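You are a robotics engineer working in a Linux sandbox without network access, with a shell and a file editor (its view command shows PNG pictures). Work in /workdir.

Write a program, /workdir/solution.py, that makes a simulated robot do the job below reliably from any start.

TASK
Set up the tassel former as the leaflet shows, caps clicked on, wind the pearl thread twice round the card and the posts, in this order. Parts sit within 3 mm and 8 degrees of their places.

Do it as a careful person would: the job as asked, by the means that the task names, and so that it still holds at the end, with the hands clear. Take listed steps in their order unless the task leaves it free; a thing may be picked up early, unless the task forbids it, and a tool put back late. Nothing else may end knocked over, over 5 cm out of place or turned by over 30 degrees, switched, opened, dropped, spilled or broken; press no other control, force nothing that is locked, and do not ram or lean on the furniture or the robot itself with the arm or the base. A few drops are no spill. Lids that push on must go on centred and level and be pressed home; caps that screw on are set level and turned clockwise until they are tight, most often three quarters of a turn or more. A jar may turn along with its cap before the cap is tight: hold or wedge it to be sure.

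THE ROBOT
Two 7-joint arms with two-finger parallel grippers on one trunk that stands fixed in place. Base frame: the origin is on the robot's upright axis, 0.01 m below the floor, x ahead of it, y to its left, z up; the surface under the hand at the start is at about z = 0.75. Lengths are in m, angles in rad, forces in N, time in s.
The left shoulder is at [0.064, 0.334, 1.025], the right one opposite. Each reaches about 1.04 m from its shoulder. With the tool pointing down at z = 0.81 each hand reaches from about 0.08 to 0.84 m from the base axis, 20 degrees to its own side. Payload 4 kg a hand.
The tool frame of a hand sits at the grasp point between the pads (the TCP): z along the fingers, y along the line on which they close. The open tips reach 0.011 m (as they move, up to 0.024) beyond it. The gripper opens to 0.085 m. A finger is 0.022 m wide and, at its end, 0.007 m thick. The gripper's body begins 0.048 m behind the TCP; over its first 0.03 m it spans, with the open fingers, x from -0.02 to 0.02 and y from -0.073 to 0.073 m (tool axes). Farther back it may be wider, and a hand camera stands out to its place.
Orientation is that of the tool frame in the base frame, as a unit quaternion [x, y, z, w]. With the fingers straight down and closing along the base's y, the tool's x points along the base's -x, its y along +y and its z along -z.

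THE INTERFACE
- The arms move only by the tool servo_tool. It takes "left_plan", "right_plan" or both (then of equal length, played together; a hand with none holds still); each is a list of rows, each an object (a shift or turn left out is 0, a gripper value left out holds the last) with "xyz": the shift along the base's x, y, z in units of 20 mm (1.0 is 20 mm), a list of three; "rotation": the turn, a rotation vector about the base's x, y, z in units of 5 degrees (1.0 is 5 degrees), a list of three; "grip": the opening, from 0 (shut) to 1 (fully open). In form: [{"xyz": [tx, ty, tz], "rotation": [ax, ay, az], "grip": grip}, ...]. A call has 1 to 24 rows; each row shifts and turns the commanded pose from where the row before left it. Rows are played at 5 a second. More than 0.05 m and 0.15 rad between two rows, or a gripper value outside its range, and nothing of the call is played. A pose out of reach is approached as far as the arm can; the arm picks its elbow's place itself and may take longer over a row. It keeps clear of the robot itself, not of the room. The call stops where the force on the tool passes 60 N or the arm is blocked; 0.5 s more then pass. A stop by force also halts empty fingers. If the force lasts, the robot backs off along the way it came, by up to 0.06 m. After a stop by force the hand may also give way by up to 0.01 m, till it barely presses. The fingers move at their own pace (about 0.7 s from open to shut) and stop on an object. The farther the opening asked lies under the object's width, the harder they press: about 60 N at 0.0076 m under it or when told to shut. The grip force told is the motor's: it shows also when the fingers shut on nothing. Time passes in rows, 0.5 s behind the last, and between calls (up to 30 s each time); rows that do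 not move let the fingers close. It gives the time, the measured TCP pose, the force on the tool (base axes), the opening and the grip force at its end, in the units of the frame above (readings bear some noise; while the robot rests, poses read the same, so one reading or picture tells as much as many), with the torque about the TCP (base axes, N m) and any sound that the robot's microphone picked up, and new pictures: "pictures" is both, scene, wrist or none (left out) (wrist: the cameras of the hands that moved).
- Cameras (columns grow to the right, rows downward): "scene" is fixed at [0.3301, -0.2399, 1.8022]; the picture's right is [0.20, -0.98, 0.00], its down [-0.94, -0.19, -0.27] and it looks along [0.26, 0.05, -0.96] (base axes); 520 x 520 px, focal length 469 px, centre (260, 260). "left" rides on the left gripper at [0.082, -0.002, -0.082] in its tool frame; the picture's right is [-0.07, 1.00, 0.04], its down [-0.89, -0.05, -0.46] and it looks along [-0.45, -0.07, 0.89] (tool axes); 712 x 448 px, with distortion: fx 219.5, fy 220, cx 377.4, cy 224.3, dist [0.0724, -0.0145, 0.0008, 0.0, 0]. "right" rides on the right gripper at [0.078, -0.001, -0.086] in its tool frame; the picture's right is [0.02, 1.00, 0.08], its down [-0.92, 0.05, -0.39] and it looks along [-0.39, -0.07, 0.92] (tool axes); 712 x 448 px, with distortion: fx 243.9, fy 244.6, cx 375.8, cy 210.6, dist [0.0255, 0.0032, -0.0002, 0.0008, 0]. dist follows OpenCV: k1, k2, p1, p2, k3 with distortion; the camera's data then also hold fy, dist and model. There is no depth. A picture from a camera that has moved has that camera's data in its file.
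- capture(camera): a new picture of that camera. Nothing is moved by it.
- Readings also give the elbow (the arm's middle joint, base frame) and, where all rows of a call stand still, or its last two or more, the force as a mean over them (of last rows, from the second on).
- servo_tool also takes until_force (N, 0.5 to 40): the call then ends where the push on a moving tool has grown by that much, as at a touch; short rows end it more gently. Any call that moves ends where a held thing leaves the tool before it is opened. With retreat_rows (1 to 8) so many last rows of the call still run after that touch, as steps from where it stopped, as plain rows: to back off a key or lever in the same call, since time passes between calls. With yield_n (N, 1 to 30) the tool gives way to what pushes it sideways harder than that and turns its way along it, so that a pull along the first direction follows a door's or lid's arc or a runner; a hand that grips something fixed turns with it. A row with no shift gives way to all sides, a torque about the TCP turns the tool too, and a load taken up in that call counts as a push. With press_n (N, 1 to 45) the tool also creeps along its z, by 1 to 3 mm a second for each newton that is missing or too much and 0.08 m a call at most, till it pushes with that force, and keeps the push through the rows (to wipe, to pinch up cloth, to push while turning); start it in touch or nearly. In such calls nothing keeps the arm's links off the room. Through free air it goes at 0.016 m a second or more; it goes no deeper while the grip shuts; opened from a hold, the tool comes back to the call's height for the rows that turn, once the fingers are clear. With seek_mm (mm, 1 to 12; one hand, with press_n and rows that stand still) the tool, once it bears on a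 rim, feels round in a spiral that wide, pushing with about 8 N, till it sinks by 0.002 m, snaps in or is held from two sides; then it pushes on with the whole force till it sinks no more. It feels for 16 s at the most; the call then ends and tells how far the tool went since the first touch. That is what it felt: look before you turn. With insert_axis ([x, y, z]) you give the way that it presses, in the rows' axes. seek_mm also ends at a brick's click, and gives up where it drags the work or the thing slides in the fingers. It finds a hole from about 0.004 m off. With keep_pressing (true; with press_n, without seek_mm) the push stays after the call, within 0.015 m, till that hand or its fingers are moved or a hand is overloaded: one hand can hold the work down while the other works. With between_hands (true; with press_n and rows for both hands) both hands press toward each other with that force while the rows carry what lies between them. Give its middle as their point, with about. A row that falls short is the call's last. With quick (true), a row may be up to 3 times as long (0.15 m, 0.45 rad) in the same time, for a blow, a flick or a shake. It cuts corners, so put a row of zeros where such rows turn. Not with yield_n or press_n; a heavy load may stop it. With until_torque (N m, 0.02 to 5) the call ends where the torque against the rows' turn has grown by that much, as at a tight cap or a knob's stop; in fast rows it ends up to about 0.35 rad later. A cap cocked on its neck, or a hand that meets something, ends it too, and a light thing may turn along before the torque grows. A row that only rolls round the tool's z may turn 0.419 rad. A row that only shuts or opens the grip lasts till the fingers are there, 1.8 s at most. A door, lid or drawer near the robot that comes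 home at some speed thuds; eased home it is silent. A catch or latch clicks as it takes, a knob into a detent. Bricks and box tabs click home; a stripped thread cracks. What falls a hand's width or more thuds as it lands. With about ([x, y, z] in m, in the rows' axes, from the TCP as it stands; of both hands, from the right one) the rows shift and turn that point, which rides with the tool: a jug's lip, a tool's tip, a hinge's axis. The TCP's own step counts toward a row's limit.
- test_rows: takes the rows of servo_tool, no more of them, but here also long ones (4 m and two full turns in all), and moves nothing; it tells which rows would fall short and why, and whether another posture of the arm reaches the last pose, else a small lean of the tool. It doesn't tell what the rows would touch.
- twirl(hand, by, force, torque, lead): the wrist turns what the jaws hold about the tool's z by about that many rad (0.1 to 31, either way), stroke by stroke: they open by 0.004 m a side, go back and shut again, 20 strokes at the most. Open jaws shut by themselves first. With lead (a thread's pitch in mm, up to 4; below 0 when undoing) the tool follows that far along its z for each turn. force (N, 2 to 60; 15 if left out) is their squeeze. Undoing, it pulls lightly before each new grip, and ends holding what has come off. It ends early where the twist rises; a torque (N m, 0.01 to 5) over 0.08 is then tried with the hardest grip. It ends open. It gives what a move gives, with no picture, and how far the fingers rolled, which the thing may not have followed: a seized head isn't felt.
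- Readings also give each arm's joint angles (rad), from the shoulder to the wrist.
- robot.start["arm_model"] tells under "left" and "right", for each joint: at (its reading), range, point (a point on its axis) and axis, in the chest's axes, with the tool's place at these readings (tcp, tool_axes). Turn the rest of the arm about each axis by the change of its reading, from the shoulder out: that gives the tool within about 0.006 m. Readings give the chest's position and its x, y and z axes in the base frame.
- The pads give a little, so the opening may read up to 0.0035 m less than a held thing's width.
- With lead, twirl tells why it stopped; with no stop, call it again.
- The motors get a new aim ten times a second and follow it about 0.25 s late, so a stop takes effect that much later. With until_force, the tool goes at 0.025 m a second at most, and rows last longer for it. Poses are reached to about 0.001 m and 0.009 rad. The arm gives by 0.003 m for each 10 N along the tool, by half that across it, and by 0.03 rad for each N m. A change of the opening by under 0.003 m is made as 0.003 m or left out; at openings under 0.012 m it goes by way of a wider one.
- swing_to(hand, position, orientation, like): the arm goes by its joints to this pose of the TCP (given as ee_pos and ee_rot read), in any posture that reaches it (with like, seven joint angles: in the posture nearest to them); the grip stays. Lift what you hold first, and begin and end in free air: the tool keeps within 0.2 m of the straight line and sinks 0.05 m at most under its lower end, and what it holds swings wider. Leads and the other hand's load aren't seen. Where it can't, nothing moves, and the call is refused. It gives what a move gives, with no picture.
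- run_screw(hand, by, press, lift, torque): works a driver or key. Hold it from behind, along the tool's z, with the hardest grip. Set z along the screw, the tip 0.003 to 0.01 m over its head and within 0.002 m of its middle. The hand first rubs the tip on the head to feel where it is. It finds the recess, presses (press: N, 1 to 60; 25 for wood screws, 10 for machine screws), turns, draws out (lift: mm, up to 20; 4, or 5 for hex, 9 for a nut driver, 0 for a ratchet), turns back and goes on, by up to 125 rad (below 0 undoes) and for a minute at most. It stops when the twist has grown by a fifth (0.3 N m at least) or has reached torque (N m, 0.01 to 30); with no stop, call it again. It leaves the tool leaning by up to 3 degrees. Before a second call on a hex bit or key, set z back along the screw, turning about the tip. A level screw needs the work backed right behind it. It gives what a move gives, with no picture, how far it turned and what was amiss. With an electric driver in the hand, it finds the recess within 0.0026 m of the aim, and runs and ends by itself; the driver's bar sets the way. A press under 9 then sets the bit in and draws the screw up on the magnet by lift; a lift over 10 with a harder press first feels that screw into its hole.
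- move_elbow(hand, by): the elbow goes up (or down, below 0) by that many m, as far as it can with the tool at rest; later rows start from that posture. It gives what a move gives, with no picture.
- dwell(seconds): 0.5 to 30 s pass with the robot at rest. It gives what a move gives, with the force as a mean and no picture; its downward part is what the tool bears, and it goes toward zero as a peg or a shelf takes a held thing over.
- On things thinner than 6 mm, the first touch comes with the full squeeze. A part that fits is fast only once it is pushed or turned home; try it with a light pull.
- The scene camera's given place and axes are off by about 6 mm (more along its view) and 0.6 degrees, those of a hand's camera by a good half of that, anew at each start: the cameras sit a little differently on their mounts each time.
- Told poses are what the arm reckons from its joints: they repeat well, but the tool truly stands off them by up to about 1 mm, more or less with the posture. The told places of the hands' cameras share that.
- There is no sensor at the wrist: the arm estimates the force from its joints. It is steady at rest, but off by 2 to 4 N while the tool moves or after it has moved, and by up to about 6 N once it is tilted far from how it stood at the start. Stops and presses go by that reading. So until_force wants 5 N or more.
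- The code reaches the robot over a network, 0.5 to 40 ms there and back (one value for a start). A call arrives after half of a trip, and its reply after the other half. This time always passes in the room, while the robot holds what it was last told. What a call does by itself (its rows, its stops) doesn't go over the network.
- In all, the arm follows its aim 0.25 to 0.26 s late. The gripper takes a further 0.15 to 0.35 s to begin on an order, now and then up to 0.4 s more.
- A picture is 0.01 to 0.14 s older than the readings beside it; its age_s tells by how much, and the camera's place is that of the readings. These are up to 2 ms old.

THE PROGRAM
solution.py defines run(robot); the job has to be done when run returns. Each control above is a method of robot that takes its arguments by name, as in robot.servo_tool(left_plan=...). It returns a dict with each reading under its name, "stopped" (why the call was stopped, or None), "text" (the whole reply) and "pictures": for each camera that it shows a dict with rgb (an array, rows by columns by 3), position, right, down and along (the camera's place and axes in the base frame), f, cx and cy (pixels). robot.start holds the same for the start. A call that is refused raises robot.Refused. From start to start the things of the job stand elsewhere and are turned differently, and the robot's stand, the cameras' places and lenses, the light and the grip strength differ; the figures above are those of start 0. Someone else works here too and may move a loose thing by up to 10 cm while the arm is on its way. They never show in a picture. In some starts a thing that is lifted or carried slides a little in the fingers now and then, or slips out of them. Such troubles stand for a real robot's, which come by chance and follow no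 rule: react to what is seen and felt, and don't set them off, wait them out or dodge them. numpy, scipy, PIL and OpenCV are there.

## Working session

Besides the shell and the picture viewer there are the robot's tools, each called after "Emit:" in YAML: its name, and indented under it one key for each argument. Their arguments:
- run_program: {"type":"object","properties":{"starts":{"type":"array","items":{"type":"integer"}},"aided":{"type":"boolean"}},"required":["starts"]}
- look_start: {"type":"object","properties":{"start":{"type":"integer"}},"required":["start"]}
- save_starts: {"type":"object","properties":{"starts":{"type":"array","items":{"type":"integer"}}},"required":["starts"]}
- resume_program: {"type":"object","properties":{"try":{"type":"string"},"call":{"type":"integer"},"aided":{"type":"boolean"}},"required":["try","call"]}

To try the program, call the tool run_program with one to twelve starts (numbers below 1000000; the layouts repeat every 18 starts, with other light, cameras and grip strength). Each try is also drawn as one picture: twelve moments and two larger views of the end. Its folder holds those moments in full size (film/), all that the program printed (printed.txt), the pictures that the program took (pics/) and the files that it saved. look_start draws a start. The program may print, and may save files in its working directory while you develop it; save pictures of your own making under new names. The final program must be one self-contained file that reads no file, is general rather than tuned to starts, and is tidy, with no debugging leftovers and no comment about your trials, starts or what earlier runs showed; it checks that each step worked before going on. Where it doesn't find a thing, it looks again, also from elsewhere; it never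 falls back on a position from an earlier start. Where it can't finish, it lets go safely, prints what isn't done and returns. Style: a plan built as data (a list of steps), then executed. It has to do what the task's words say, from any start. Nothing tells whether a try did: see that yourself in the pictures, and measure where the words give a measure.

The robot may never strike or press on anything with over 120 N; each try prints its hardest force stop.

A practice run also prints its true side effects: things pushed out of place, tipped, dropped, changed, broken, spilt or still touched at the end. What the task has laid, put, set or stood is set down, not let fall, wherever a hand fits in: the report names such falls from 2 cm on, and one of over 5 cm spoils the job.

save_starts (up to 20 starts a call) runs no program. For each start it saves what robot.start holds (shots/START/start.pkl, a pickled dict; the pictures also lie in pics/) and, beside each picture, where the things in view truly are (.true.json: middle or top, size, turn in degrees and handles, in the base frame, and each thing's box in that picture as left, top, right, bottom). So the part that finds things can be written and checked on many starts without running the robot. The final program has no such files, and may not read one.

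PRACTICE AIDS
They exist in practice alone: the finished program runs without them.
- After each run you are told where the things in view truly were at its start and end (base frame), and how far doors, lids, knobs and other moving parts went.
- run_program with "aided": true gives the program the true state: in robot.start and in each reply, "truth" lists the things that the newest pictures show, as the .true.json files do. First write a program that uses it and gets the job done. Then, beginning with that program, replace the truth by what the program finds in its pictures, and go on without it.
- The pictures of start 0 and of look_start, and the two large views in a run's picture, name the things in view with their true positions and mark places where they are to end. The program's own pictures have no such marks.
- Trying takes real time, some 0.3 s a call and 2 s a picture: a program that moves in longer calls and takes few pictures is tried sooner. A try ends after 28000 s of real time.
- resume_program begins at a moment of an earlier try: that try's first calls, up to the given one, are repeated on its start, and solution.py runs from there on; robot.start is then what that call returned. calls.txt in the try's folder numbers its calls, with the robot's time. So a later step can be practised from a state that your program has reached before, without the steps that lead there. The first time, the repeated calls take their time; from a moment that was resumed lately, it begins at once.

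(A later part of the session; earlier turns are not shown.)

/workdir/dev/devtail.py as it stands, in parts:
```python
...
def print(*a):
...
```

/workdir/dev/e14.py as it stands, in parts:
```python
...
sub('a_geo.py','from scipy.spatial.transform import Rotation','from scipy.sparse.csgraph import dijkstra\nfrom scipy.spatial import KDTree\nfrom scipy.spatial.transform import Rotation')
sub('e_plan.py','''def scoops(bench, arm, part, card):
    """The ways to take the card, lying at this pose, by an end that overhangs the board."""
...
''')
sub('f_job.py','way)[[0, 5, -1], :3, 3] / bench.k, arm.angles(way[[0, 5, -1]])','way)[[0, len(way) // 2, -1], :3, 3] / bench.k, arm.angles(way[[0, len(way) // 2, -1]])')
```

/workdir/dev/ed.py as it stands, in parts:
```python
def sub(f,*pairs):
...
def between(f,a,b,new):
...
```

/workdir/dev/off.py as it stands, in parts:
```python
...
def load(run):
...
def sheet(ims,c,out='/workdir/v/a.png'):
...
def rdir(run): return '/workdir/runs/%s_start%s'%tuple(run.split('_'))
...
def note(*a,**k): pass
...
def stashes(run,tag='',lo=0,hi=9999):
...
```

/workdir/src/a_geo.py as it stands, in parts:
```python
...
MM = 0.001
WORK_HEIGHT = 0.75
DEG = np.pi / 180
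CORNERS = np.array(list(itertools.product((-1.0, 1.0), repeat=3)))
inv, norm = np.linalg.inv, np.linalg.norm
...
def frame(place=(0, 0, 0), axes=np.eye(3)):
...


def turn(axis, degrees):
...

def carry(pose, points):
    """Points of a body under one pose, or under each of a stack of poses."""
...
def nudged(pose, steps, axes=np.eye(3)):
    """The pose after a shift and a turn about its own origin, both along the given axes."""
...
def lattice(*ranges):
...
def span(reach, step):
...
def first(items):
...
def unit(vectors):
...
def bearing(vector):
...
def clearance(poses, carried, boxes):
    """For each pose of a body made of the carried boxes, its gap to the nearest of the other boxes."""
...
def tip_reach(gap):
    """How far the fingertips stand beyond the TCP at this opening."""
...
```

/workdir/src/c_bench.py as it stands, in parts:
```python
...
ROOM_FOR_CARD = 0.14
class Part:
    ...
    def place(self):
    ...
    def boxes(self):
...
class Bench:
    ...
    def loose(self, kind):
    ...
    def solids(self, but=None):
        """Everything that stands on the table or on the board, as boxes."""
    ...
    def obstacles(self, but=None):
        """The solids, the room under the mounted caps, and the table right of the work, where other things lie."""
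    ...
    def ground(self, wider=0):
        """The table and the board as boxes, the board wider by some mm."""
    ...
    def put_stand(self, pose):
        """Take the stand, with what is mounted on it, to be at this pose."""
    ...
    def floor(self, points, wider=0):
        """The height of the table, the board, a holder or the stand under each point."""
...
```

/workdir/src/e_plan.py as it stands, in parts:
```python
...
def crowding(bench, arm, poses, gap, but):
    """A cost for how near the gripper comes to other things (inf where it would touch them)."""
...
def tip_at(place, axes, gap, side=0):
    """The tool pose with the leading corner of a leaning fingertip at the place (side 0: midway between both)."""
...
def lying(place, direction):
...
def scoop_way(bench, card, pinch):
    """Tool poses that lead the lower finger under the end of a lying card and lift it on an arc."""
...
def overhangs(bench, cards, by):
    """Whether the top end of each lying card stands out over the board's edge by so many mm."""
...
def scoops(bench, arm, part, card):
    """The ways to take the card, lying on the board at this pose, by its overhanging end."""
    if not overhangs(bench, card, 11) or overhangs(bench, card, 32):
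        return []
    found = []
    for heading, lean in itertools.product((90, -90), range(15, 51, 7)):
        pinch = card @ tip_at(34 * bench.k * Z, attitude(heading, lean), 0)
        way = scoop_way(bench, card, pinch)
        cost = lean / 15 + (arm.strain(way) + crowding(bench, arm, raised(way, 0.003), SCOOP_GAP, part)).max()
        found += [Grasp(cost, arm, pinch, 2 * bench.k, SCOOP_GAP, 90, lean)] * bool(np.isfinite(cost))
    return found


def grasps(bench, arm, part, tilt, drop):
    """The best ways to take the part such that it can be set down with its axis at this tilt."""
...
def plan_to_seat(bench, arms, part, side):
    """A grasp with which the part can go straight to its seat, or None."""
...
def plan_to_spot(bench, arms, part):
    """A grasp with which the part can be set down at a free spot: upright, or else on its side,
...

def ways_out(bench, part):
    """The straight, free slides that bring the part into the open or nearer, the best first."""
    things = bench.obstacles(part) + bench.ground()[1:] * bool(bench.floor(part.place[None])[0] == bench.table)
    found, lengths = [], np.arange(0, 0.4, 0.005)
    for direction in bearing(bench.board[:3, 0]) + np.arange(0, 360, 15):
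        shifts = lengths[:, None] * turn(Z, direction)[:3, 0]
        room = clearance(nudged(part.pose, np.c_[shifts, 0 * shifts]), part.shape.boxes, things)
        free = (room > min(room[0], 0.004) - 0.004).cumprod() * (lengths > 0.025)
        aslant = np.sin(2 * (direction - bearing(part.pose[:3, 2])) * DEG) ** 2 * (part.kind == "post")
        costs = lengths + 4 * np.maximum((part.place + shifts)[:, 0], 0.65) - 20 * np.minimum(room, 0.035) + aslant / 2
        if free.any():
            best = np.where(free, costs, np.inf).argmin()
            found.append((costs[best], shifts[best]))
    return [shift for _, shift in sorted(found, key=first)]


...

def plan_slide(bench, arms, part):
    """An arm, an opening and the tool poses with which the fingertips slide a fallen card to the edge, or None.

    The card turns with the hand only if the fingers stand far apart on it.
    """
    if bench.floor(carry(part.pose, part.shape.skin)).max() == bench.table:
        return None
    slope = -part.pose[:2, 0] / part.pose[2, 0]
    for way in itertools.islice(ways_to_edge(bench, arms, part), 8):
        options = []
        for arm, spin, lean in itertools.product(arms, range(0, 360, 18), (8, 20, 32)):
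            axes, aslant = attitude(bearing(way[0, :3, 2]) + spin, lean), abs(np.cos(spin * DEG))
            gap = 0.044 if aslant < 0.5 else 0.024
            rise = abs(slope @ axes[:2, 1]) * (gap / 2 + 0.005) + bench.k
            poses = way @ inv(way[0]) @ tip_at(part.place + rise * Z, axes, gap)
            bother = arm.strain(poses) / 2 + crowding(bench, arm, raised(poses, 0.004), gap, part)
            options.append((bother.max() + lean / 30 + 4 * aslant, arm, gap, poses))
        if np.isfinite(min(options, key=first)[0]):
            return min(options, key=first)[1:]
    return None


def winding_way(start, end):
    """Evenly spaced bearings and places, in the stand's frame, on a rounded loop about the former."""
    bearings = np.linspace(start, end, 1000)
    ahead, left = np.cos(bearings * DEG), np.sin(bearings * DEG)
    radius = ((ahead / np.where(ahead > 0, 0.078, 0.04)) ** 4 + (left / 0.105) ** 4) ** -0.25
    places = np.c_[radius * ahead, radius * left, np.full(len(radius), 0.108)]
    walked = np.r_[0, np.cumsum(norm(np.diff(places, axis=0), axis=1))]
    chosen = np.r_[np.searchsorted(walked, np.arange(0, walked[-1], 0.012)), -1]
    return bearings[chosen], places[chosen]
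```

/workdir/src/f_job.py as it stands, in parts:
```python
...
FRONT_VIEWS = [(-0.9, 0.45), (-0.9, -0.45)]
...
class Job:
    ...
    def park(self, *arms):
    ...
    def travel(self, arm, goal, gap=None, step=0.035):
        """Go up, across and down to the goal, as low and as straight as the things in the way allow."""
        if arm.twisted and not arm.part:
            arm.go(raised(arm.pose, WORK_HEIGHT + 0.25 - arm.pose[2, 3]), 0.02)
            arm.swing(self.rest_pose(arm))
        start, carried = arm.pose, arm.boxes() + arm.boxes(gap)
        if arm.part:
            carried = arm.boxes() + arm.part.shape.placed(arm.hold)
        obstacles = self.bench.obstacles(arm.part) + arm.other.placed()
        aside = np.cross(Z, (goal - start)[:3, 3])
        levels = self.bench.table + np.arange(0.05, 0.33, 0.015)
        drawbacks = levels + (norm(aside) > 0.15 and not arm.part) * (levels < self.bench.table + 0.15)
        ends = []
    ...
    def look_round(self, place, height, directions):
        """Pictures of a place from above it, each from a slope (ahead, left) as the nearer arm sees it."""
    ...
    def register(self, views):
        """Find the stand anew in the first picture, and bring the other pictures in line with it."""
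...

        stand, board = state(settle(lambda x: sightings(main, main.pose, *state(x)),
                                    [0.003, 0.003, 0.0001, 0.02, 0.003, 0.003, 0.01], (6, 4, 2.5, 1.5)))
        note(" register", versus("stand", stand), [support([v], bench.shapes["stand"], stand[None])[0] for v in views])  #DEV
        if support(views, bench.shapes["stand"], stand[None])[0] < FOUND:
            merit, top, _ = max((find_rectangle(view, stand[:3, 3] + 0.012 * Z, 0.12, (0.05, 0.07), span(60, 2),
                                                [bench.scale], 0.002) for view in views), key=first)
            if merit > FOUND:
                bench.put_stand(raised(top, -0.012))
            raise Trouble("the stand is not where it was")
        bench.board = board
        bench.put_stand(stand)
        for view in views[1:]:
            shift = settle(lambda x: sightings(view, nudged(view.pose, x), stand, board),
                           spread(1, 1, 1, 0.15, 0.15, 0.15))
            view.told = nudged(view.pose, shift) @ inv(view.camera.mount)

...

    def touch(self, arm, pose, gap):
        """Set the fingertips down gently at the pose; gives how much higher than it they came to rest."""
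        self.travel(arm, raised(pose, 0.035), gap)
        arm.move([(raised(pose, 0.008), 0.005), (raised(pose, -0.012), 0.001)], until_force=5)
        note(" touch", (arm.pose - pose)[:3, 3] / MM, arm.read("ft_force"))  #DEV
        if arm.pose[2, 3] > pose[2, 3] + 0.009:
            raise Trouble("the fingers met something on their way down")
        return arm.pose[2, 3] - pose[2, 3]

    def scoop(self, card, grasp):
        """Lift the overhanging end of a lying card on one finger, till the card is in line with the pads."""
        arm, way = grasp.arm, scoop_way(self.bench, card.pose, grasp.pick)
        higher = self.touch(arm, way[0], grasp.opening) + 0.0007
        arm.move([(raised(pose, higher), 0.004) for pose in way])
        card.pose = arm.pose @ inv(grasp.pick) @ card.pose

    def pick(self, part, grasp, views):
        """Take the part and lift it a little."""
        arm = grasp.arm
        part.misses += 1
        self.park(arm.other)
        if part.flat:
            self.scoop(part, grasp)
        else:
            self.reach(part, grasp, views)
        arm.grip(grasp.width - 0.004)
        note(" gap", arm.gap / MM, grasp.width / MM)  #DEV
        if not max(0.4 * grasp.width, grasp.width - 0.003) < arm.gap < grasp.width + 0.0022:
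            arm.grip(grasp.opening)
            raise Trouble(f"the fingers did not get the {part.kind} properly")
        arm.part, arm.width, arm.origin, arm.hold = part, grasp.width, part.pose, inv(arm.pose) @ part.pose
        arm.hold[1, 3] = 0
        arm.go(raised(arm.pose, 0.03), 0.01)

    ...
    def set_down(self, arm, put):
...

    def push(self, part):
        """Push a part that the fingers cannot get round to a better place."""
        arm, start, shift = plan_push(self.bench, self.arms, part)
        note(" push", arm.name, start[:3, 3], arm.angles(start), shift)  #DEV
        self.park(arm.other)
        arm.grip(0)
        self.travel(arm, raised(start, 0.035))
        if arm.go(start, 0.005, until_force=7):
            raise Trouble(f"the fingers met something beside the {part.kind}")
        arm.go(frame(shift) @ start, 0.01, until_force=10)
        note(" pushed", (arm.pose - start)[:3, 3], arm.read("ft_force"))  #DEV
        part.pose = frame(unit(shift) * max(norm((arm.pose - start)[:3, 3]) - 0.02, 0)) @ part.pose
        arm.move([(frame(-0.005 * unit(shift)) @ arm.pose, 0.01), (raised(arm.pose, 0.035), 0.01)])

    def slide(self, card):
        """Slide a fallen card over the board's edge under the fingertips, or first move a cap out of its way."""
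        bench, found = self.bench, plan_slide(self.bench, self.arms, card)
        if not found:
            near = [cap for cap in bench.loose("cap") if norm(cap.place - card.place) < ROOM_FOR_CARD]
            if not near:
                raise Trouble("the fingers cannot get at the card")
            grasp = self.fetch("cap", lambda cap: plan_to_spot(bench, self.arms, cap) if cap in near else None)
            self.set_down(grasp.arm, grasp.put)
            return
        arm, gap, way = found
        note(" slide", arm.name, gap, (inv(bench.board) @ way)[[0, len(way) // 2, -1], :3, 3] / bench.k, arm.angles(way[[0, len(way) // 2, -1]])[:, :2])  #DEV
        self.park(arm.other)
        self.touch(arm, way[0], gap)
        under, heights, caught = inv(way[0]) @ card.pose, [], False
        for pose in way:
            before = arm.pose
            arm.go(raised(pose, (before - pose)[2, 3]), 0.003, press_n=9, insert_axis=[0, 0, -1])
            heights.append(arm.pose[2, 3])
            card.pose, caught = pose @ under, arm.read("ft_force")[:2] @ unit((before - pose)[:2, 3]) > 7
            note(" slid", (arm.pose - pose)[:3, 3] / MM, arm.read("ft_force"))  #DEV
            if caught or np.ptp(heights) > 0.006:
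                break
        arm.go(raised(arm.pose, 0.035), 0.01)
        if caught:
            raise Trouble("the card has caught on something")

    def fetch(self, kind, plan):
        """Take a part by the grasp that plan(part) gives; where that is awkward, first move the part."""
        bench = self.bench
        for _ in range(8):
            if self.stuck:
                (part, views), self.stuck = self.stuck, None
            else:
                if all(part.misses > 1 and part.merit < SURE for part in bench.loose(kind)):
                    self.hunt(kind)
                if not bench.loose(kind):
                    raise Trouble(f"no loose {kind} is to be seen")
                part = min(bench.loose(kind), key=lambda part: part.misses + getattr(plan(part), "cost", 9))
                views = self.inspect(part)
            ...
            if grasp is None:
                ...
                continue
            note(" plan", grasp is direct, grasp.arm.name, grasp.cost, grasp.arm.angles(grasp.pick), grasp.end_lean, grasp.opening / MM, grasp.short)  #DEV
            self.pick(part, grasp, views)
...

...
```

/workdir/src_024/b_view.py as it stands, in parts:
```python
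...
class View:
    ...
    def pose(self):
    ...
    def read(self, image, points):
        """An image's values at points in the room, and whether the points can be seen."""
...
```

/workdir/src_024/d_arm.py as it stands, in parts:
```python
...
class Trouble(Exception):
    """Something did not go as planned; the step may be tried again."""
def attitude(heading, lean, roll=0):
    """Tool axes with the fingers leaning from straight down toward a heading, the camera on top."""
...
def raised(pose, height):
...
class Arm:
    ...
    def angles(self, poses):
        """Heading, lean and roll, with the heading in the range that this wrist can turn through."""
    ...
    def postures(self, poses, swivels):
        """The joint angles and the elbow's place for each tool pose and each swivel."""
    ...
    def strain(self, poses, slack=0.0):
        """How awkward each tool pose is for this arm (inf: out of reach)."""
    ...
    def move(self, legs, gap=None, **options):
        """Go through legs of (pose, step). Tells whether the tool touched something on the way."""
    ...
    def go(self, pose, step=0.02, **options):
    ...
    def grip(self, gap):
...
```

```bash
cd /workdir/dev; cat > t75.py <<'E'
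from off import *
R=pickle.load(open(rdir('029_20')+'/rec.pkl','rb'))
for s,job,V,p in stashes('029_20','plan card',240,245):
    b=job.bench
    for a in job.arms:
        print(a.name,[(round(g.cost,1),g.end_lean) for g in grasps(b,a,p,0,0)])
    g=plan_to_seat(b,job.arms,p,0); w=scoop_way(b,p.pose,g.pick); print(g.arm.angles(w[0]),w[0][:3,3],g.arm.strain(w),g.arm.postures(w[:1],np.arange(20,100,15))[0])
    a=job.left
    for n in range(244,255):
        a.reading.update(R[n][2]); print(n,R[n][0],len(R[n][1].get('left_plan',[])),a.pose[:3,3],a.angles(a.pose).round(),a.read('joint angles'),a.swivel,a.strain(a.pose[None],.04))
for run,n in (('029_27',315),('029_28',216),('029_28',327)):
    R=pickle.load(open(rdir(run)+'/rec.pkl','rb'))
    for k in (n,n+1): print(run,k,R[k][2]['stopped'],[x for x in R[k][2] if 'reach' in x])
E
python3 t75.py
```

```text
right []
left [(np.float64(1.8), 15), (np.float64(2.6), 22), (np.float64(3.3), 29), (np.float64(4.4), 36), (np.float64(1.8), 15), (np.float64(2.5), 22), (np.float64(3.2), 29)]
[ 61.04  22.   -50.  ] [ 0.46 -0.18  0.76] [0.77 0.68 0.72 0.78 0.87 0.99] [[[ 1.05  1.12 -0.38  1.55  1.69  1.15  2.52]
  [ 0.91  1.2  -0.65  1.55  1.83  1.36  2.56]
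  [ 0.79  1.31 -0.9   1.55  1.99  1.55  2.63]
  [ 0.71  1.44 -1.13  1.55  2.15  1.74  2.73]
  [ 0.65  1.59 -1.34  1.55  2.35  1.9   2.86]
  [ 0.64  1.74 -1.55  1.55  2.57  2.03  3.04]]]
244 servo_tool 0 [0.47 0.42 0.99] [ 0. 22. -0.] [-1.26  0.97 -1.92  2.01  1.19  1.33 -0.9 ] 76.5 [0.08]
245 move_elbow 0 [0.47 0.42 0.99] [ 0. 22. -0.] [-1.24  1.01 -1.95  2.01  1.21  1.38 -0.92] 80.0 [0.08]
246 servo_tool 18 [0.53 0.18 0.92] [ 24.  22. -20.] [-0.56  0.92 -1.53  2.07  1.53  1.07 -2.11] 61.0 [0.23]
247 move_elbow 0 [0.53 0.18 0.92] [ 24.  22. -20.] [-0.49  1.28 -1.86  2.08  1.68  1.56 -2.11] 90.5 [0.23]
248 servo_tool 7 [0.53 0.08 0.89] [ 35.  22. -29.] [-0.19  1.32 -1.71  2.06  1.91  1.61 -2.59] 86.0 [0.62]
249 servo_tool 2 [0.52 0.05 0.88] [ 38.  22. -31.] [-0.09  1.33 -1.66  2.06  1.97  1.64 -2.75] 84.0 [1.12]
250 move_elbow 0 [0.52 0.05 0.88] [ 38.  22. -31.] [-0.05  1.51 -1.83  2.06  2.06  1.87 -2.65] 99.0 [1.1]
251 servo_tool 2 [0.51 0.   0.87] [ 43.  22. -35.] [ 0.07  1.44 -1.67  2.04  2.1   1.81 -2.89] 89.5 [2.41]
252 move_elbow 0 [0.51 0.   0.87] [ 43.  22. -35.] [ 0.09  1.52 -1.76  2.03  2.15  1.91 -2.83] 96.5 [2.37]
253 servo_tool 1 [ 0.5  -0.03  0.86] [ 46.  22. -37.] [ 0.18  1.5  -1.66  1.99  2.17  1.9  -2.97] 91.5 [1.78]
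254 servo_tool 4 [ 0.5  -0.03  0.91] [ 46.  22. -37.] [ 0.17  1.34 -1.68  1.96  2.03  1.84 -2.96] 86.0 [inf]
029_27 315 None []
029_27 316 stopped in row 3 (right hand): the held thing left the tool; the commanded pose is now the measured one []
029_28 216 None []
029_28 217 stopped in row 3 (right hand): the held thing left the tool; the commanded pose is now the measured one []
029_28 327 None []
029_28 328 stopped in row 3 (right hand): the held thing left the tool; the commanded pose is now the measured one []
```

```bash
cd /workdir/dev; cat > e15.py <<'E'
from ed import *
between('e_plan.py','def ways_out(','def plan_slide(','''def footing(bench, card):
    """A fallen card's pose when laid level, its outline as a column, and the things that it does not lie on."""
    flat = lying(np.r_[card.place[:2], bench.board[2, 3] + bench.k], bearing(card.pose[:3, 2]))
    column = [(np.eye(4), np.array([30, 24, 40]) * bench.k)]
    return flat, column, [(pose, half) for pose, half in bench.obstacles(card)
                          if pose[2, 3] + half[2] > carry(card.pose, card.shape.skin)[:, 2].max() + 0.003
                          or clearance(flat[None], column, [(pose, half)])[0] > 0.003]


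def ways_out(bench, part):
    """The straight, free slides that bring the part into the open or nearer, the best first."""
    things = bench.obstacles(part) + bench.ground()[1:] * bool(bench.floor(part.place[None])[0] == bench.table)
    start, body, blocks = footing(bench, part) if part.flat else (part.pose, part.shape.boxes, things)
    found, lengths = [], np.arange(0, 0.4, 0.005)
    least, enough = (0.005, 0.005) if part.flat else (0.025, 0.035)
    for direction in bearing(bench.board[:3, 0]) + np.arange(0, 360, 15):
        shifts = lengths[:, None] * turn(Z, direction)[:3, 0]
        poses = nudged(start, np.c_[shifts, 0 * shifts])
        room, open_room = clearance(poses, body, blocks), clearance(poses, body, things)
        free = (room > min(room[0], 0.004) - 0.004).cumprod() * (lengths > least)
        aslant = np.sin(2 * (direction - bearing(part.pose[:3, 2])) * DEG) ** 2
        costs = lengths + 4 * np.maximum(poses[:, 0, 3], 0.8 if part.flat else 0.65)
        costs += aslant * {"post": 0.5, "card": 0.03}.get(part.kind, 0) - 20 * np.minimum(open_room, enough)
        costs += (part.kind == "card") * (bench.floor(poses[:, :3, 3], -15) == bench.table)
        if free.any():
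            best = np.where(free, costs, np.inf).argmin()
            found.append((costs[best], shifts[best]))
    return [shift for _, shift in sorted(found, key=first)]


def plan_push(bench, arms, part):
    """An arm, a tool pose and a shift by which the shut fingertips push the part to a better place, and
    how far they go before they meet it; or None. For a fallen card they skim what it lies on."""
    for shift, arm in itertools.product(ways_out(bench, part), arms):
        along, skin = unit(shift), carry(part.pose, part.shape.skin) - part.place
        rear = min(skin[np.abs(skin @ np.cross(Z, along)) < (0.012 if part.flat else 0.025)], key=along.dot)
        heights, backs = span(0.003, 0.003), [0.025]
        if part.flat:
            heights = np.unique(bench.floor(part.place + 1.15 * skin)) + 0.002 - part.place[2]
            heights, backs = heights[heights < max(rear[2] + 0.004, heights[0] + MM)], (0.007, 0.012, 0.018, 0.025)
        turns, leans, asides, heights, backs = lattice(span(120, 30), (10, 22, 35), span(0.006, 0.006), heights, backs).T
        places = part.place + np.c_[rear @ along - backs, asides, heights] @ [along, np.cross(Z, along), Z]
        poses = np.array([tip_at(place, axes, 0) for place, axes in
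                          zip(places, attitude(bearing(bench.board[:3, 0]) + turns, leans))])
        leads = np.min([clearance(raised(poses, rise), arm.boxes(0), part.boxes) for rise in (0, 0.01)], 0)
        costs = 100 * np.abs(asides) + (leans / 10 + 100 * backs if part.flat else 100 * np.abs(heights))
        for distance in np.linspace(0, norm(shift) + 0.02 * (not part.flat), 12):
            pushing = frame(distance * along) @ poses
            costs += (arm.strain(pushing) + crowding(bench, arm, pushing, 0, part)) / 12
        costs[leads < 0.002] = np.inf
        if np.isfinite(costs.min()):
            return arm, poses[costs.argmin()], shift + leads[costs.argmin()] * along, leads[costs.argmin()]
    return None


def ways_to_edge(bench, arm, card):
    """Free ways, as poses, on which a card that lies on the board slides to where the arm can scoop it up."""
    (flat, column, _), things = footing(bench, card), bench.obstacles(card)
    shifts = lattice(span(0.2, 0.004), span(0.1, 0.004), [0], [0], [0], span(120, 5) * DEG)
    shifts = shifts[np.argsort(norm(shifts, axis=1))]
    inside = bench.floor(card.place + shifts[:, :3], -10) > bench.table
    shifts = shifts[inside | ~inside[0] & (norm(shifts, axis=1) < 0.05)]
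    room = clearance(nudged(flat, shifts), column, things)
    shifts, room = (values[room > min(room[0], 0) - 0.001] for values in (shifts, room))
    poses, tree = nudged(flat, shifts), KDTree(shifts * [1, 1, 0, 0, 0, 0.045])
    steps = tree.sparse_distance_matrix(tree, 0.007, output_type="coo_matrix")
    steps.data *= 1 + 10 * np.maximum(1 - room[steps.col] / 0.005, 0) ** 2
    costs, before = dijkstra(steps, indices=0, return_predecessors=True)
    ends = np.where(overhangs(bench, poses, 15)[:, None, None], poses, poses @ turn(X, 180))
    costs += 0.1 * np.sin(2 * (bearing(ends[:, :3, 2]) - bearing(bench.board[:3, 0])) * DEG) ** 2
    costs[~overhangs(bench, ends, 15) | overhangs(bench, ends, 19)] = np.inf
    while np.isfinite(costs.min()):
        way = [costs.argmin()]
        costs[tree.query_ball_point(tree.data[way[0]], 0.009)] = np.inf
        if all(scoops(bench, arm, card, ends[way[0]] @ turn(X, error)) for error in (-6, 6)):
            while way[-1]:
                way.append(before[way[-1]])
            yield poses[[0] + way[:-1:2][::-1]]


''')
between('e_plan.py','def plan_slide(','def winding_way(','''def plan_slide(bench, arm, card):
    """An opening and the tool poses with which the fingertips slide a card to the board's edge, or None.

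    The card turns with the hand only if the fingers stand far apart on it.
    """
    for way in itertools.islice(ways_to_edge(bench, arm, card), 8):
        options = []
        for spin, lean in itertools.product(range(0, 360, 18), (8, 20, 32)):
            axes, aslant = attitude(bearing(way[0, :3, 2]) + spin, lean), abs(np.cos(spin * DEG))
            gap = 0.044 if aslant < 0.5 else 0.024
            poses = way @ inv(way[0]) @ tip_at(way[0, :3, 3] + bench.k * Z, axes, gap)
            bother = arm.strain(poses) / 2 + crowding(bench, arm, raised(poses, 0.002), gap, card)
            options.append((bother.max() + lean / 30 + 4 * aslant, gap, poses))
        if np.isfinite(min(options, key=first)[0]):
            return min(options, key=first)[1:]
    return None


''')
sub('e_plan.py','''    if not overhangs(bench, card, 11) or overhangs(bench, card, 32):''','''    if arm.name == "left" or not overhangs(bench, card, 10) or overhangs(bench, card, 32):''',
'''"""The ways to take the card, lying on the board at this pose, by its overhanging end."""''','''"""The right hand's ways to take the card, lying on the board at this pose, by its overhanging end."""''')
between('f_job.py','    def push(self, part):','    def fetch(','''    def push(self, part):
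        """Push a part to a better place. Tells whether there was a way."""
        found = plan_push(self.bench, self.arms, part)
        if not found:
            return False
        arm, start, shift, lead = found
        note(" push", arm.name, carry(inv(self.bench.board) @ start, [-0.008, 0, tip_reach(0)]) / self.bench.k, arm.angles(start)[:2], shift / MM, lead / MM)  #DEV
        self.park(arm.other)
        arm.grip(0)
        tips = carry(start, lattice([-0.008], span(0.005, 0.005), [tip_reach(0)]))
        if part.flat and (tips[:, 2] - self.bench.floor(tips)).min() < 0.003:
            start = raised(start, self.touch(arm, start, 0.005) + 0.0003)
            arm.go(start)
        elif self.touch(arm, start, 0) > 0.003:
            raise Trouble(f"the fingers met something beside the {part.kind}")
        arm.go(frame(shift) @ start, 0.01, until_force=7 if part.flat else 10)
        note(" pushed", (arm.pose - start)[:3, 3] / MM, arm.read("ft_force"))  #DEV
        part.pose = frame(unit(shift) * max(norm((arm.pose - start)[:3, 3]) - lead, 0)) @ part.pose
        arm.move([(frame(-0.003 * unit(shift)) @ raised(arm.pose, 0.003), 0.01), (raised(arm.pose, 0.035), 0.01)],
                 until_force=20)
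        return True

    def slide(self, card):
        """Slide a card over the board's edge under the fingertips. Tells whether there was a way."""
        arm, found = self.right, plan_slide(self.bench, self.right, card)
        if not found:
            return False
        gap, way = found
        note(" slide", gap, (inv(self.bench.board) @ way)[[0, len(way) // 2, -1], :3, 3] / self.bench.k, arm.angles(way[[0, len(way) // 2, -1]])[:, :2], len(way))  #DEV
        self.park(arm.other)
        self.touch(arm, way[0], 0.008, gap)
        under = inv(way[0]) @ card.pose
        for pose in way[:9]:
            before = arm.pose
            arm.go(raised(pose, (before - pose)[2, 3]), 0.003, press_n=9, insert_axis=[0, 0, -1])
            card.pose = pose @ under
            note(" slid", (arm.pose - pose)[:3, 3] / MM, arm.read("ft_force"))  #DEV
            if arm.read("ft_force")[:2] @ unit((before - pose)[:2, 3]) > 7:
                break
        arm.go(raised(arm.pose, 0.02), 0.005, until_force=20)
        return True

    def make_room(self, card):
        """Move a cap away from a fallen card. Tells whether there was one."""
        near = [cap for cap in self.bench.loose("cap") if norm(cap.place - card.place) < ROOM_FOR_CARD]
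        if near:
            grasp = self.fetch("cap", lambda cap: plan_to_spot(self.bench, self.arms, cap) if cap in near else None)
            self.set_down(grasp.arm, grasp.put)
        return bool(near)

    def dislodge(self, part):
        """Get a part that the fingers cannot take to lie better."""
        bench, means = self.bench, [self.push]
        if part.flat:
            top = carry(part.pose, part.shape.skin)[:, 2].max() - bench.board[2, 3]
            means = [self.push, self.make_room] if top > 0.006 else [self.slide, self.make_room, self.push]
            means *= bool(bench.floor(carry(part.pose, part.shape.skin)).max() > bench.table)
        part.misses += 1
        if not any(move(part) for move in means):
            raise Trouble(f"the fingers cannot get at the {part.kind}")
        if part.flat:  # the board may have gone along
            self.register(self.look_round(carry(bench.stand, 0.065 * Z), 0.14, FRONT_VIEWS[1:]))

''')
sub('f_job.py','''                part.misses += 1
                (self.slide if part.flat else self.push)(part)
''','''                self.dislodge(part)
''',
'''                bench.put_stand(raised(top, -0.012))
''','''                bench.board = raised(top, -0.012) @ inv(bench.stand) @ bench.board
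                bench.put_stand(raised(top, -0.012))
''',
'self.touch(arm, way[0], grasp.opening)','self.touch(arm, way[0], 0.008, grasp.opening)',
'''        if arm.twisted and not arm.part:
            arm.go(raised(arm.pose, WORK_HEIGHT + 0.25 - arm.pose[2, 3]), 0.02)
''','''        if not arm.part and (arm.twisted or np.isinf(arm.strain(arm.pose[None], 0.06)[0])):
            arm.go(raised(arm.pose, WORK_HEIGHT + 0.25 - arm.pose[2, 3]), 0.02, until_force=20)
''',
'grasp.arm.angles(grasp.pick), grasp.end_lean','part.flat or grasp.arm.angles(grasp.pick), grasp.end_lean')
between('f_job.py','    def touch(','    def scoop(','''    def touch(self, arm, pose, beyond, gap=None):
        """Lower the fingertips gently to the pose and a little beyond; gives how far over it they came to rest."""
        self.travel(arm, raised(pose, 0.035), gap)
        arm.move([(raised(pose, 0.005), 0.005), (raised(pose, -beyond), 0.001)], until_force=5 if beyond else 7)
        note(" touch", (arm.pose - pose)[:3, 3] / MM, arm.read("ft_force"))  #DEV
        if arm.pose[2, 3] > pose[2, 3] + 0.006:
            raise Trouble("the fingers met something on their way down")
        return arm.pose[2, 3] - pose[2, 3]

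''')
E
python3 e15.py; cat > t76.py <<'E'
from off import *
ims=[]
for a in sys.argv[1:]:
    run,n=a.split(':'); n=int(n)
    for s,job,V,o in stashes(run,'plan card',n,n):
        b=job.bench; t0=time.time()
        top = carry(o.pose, o.shape.skin)[:, 2].max() - b.board[2, 3]
        im=np.full((300,330,3),255,np.uint8); y0=carry(inv(b.board),o.place)[1]
        def box(P,h,c):
            q=carry(inv(b.board)@P,CORNERS*h); px=np.c_[165-(q[:,1]-y0)*1200,115-q[:,0]*1200]
            cv2.polylines(im,[cv2.convexHull((px*16).astype(np.int32))],True,c,1,cv2.LINE_AA,4)
        for P,h in b.solids(o)+b.ground()[1:]: box(P,h,(0,0,0))
        H=o.shape.boxes[0][1]
        if top>0.006:
            f=plan_push(b,job.arms,o); txt='push'
            if f:
                box(frame(f[2]-f[3]*unit(f[2]))@o.pose,H,(0,160,0)); box(f[1]@frame(tip_reach(0)*Z),[.011,.0075,0],(0,0,255))
                txt+=' %s z%.0f %s'%(f[0].name,carry(inv(b.board)@f[1],[-.008,0,tip_reach(0)])[2]/b.k,f[0].angles(f[1])[:2].round())
        else:
            f=plan_slide(b,job.right,o); txt='slide'
            if f:
                for P in f[1]: box(P@inv(f[1][0])@o.pose,H,(120,160,255))
                box(P@inv(f[1][0])@o.pose,H,(0,160,0)); txt+=' %.3f n%d'%(f[0],len(f[1]))
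        box(*o.boxes[0],(255,0,0)); cv2.putText(im,a+' %s %.0fs'%(txt,time.time()-t0),(2,12),0,0.42,(200,0,200)); ims.append(im)
sheet(ims,4)
E
python3 t76.py 026_23:202 026_24:178 026_24:238 027_23:65 027_24:84 027_24:115 029_20:210 029_22:171 029_24:295 029_25:204 029_25:224 029_27:188 029_28:204 029_28:269 029_28:317 029_28:464
```

```text
(no output)
```

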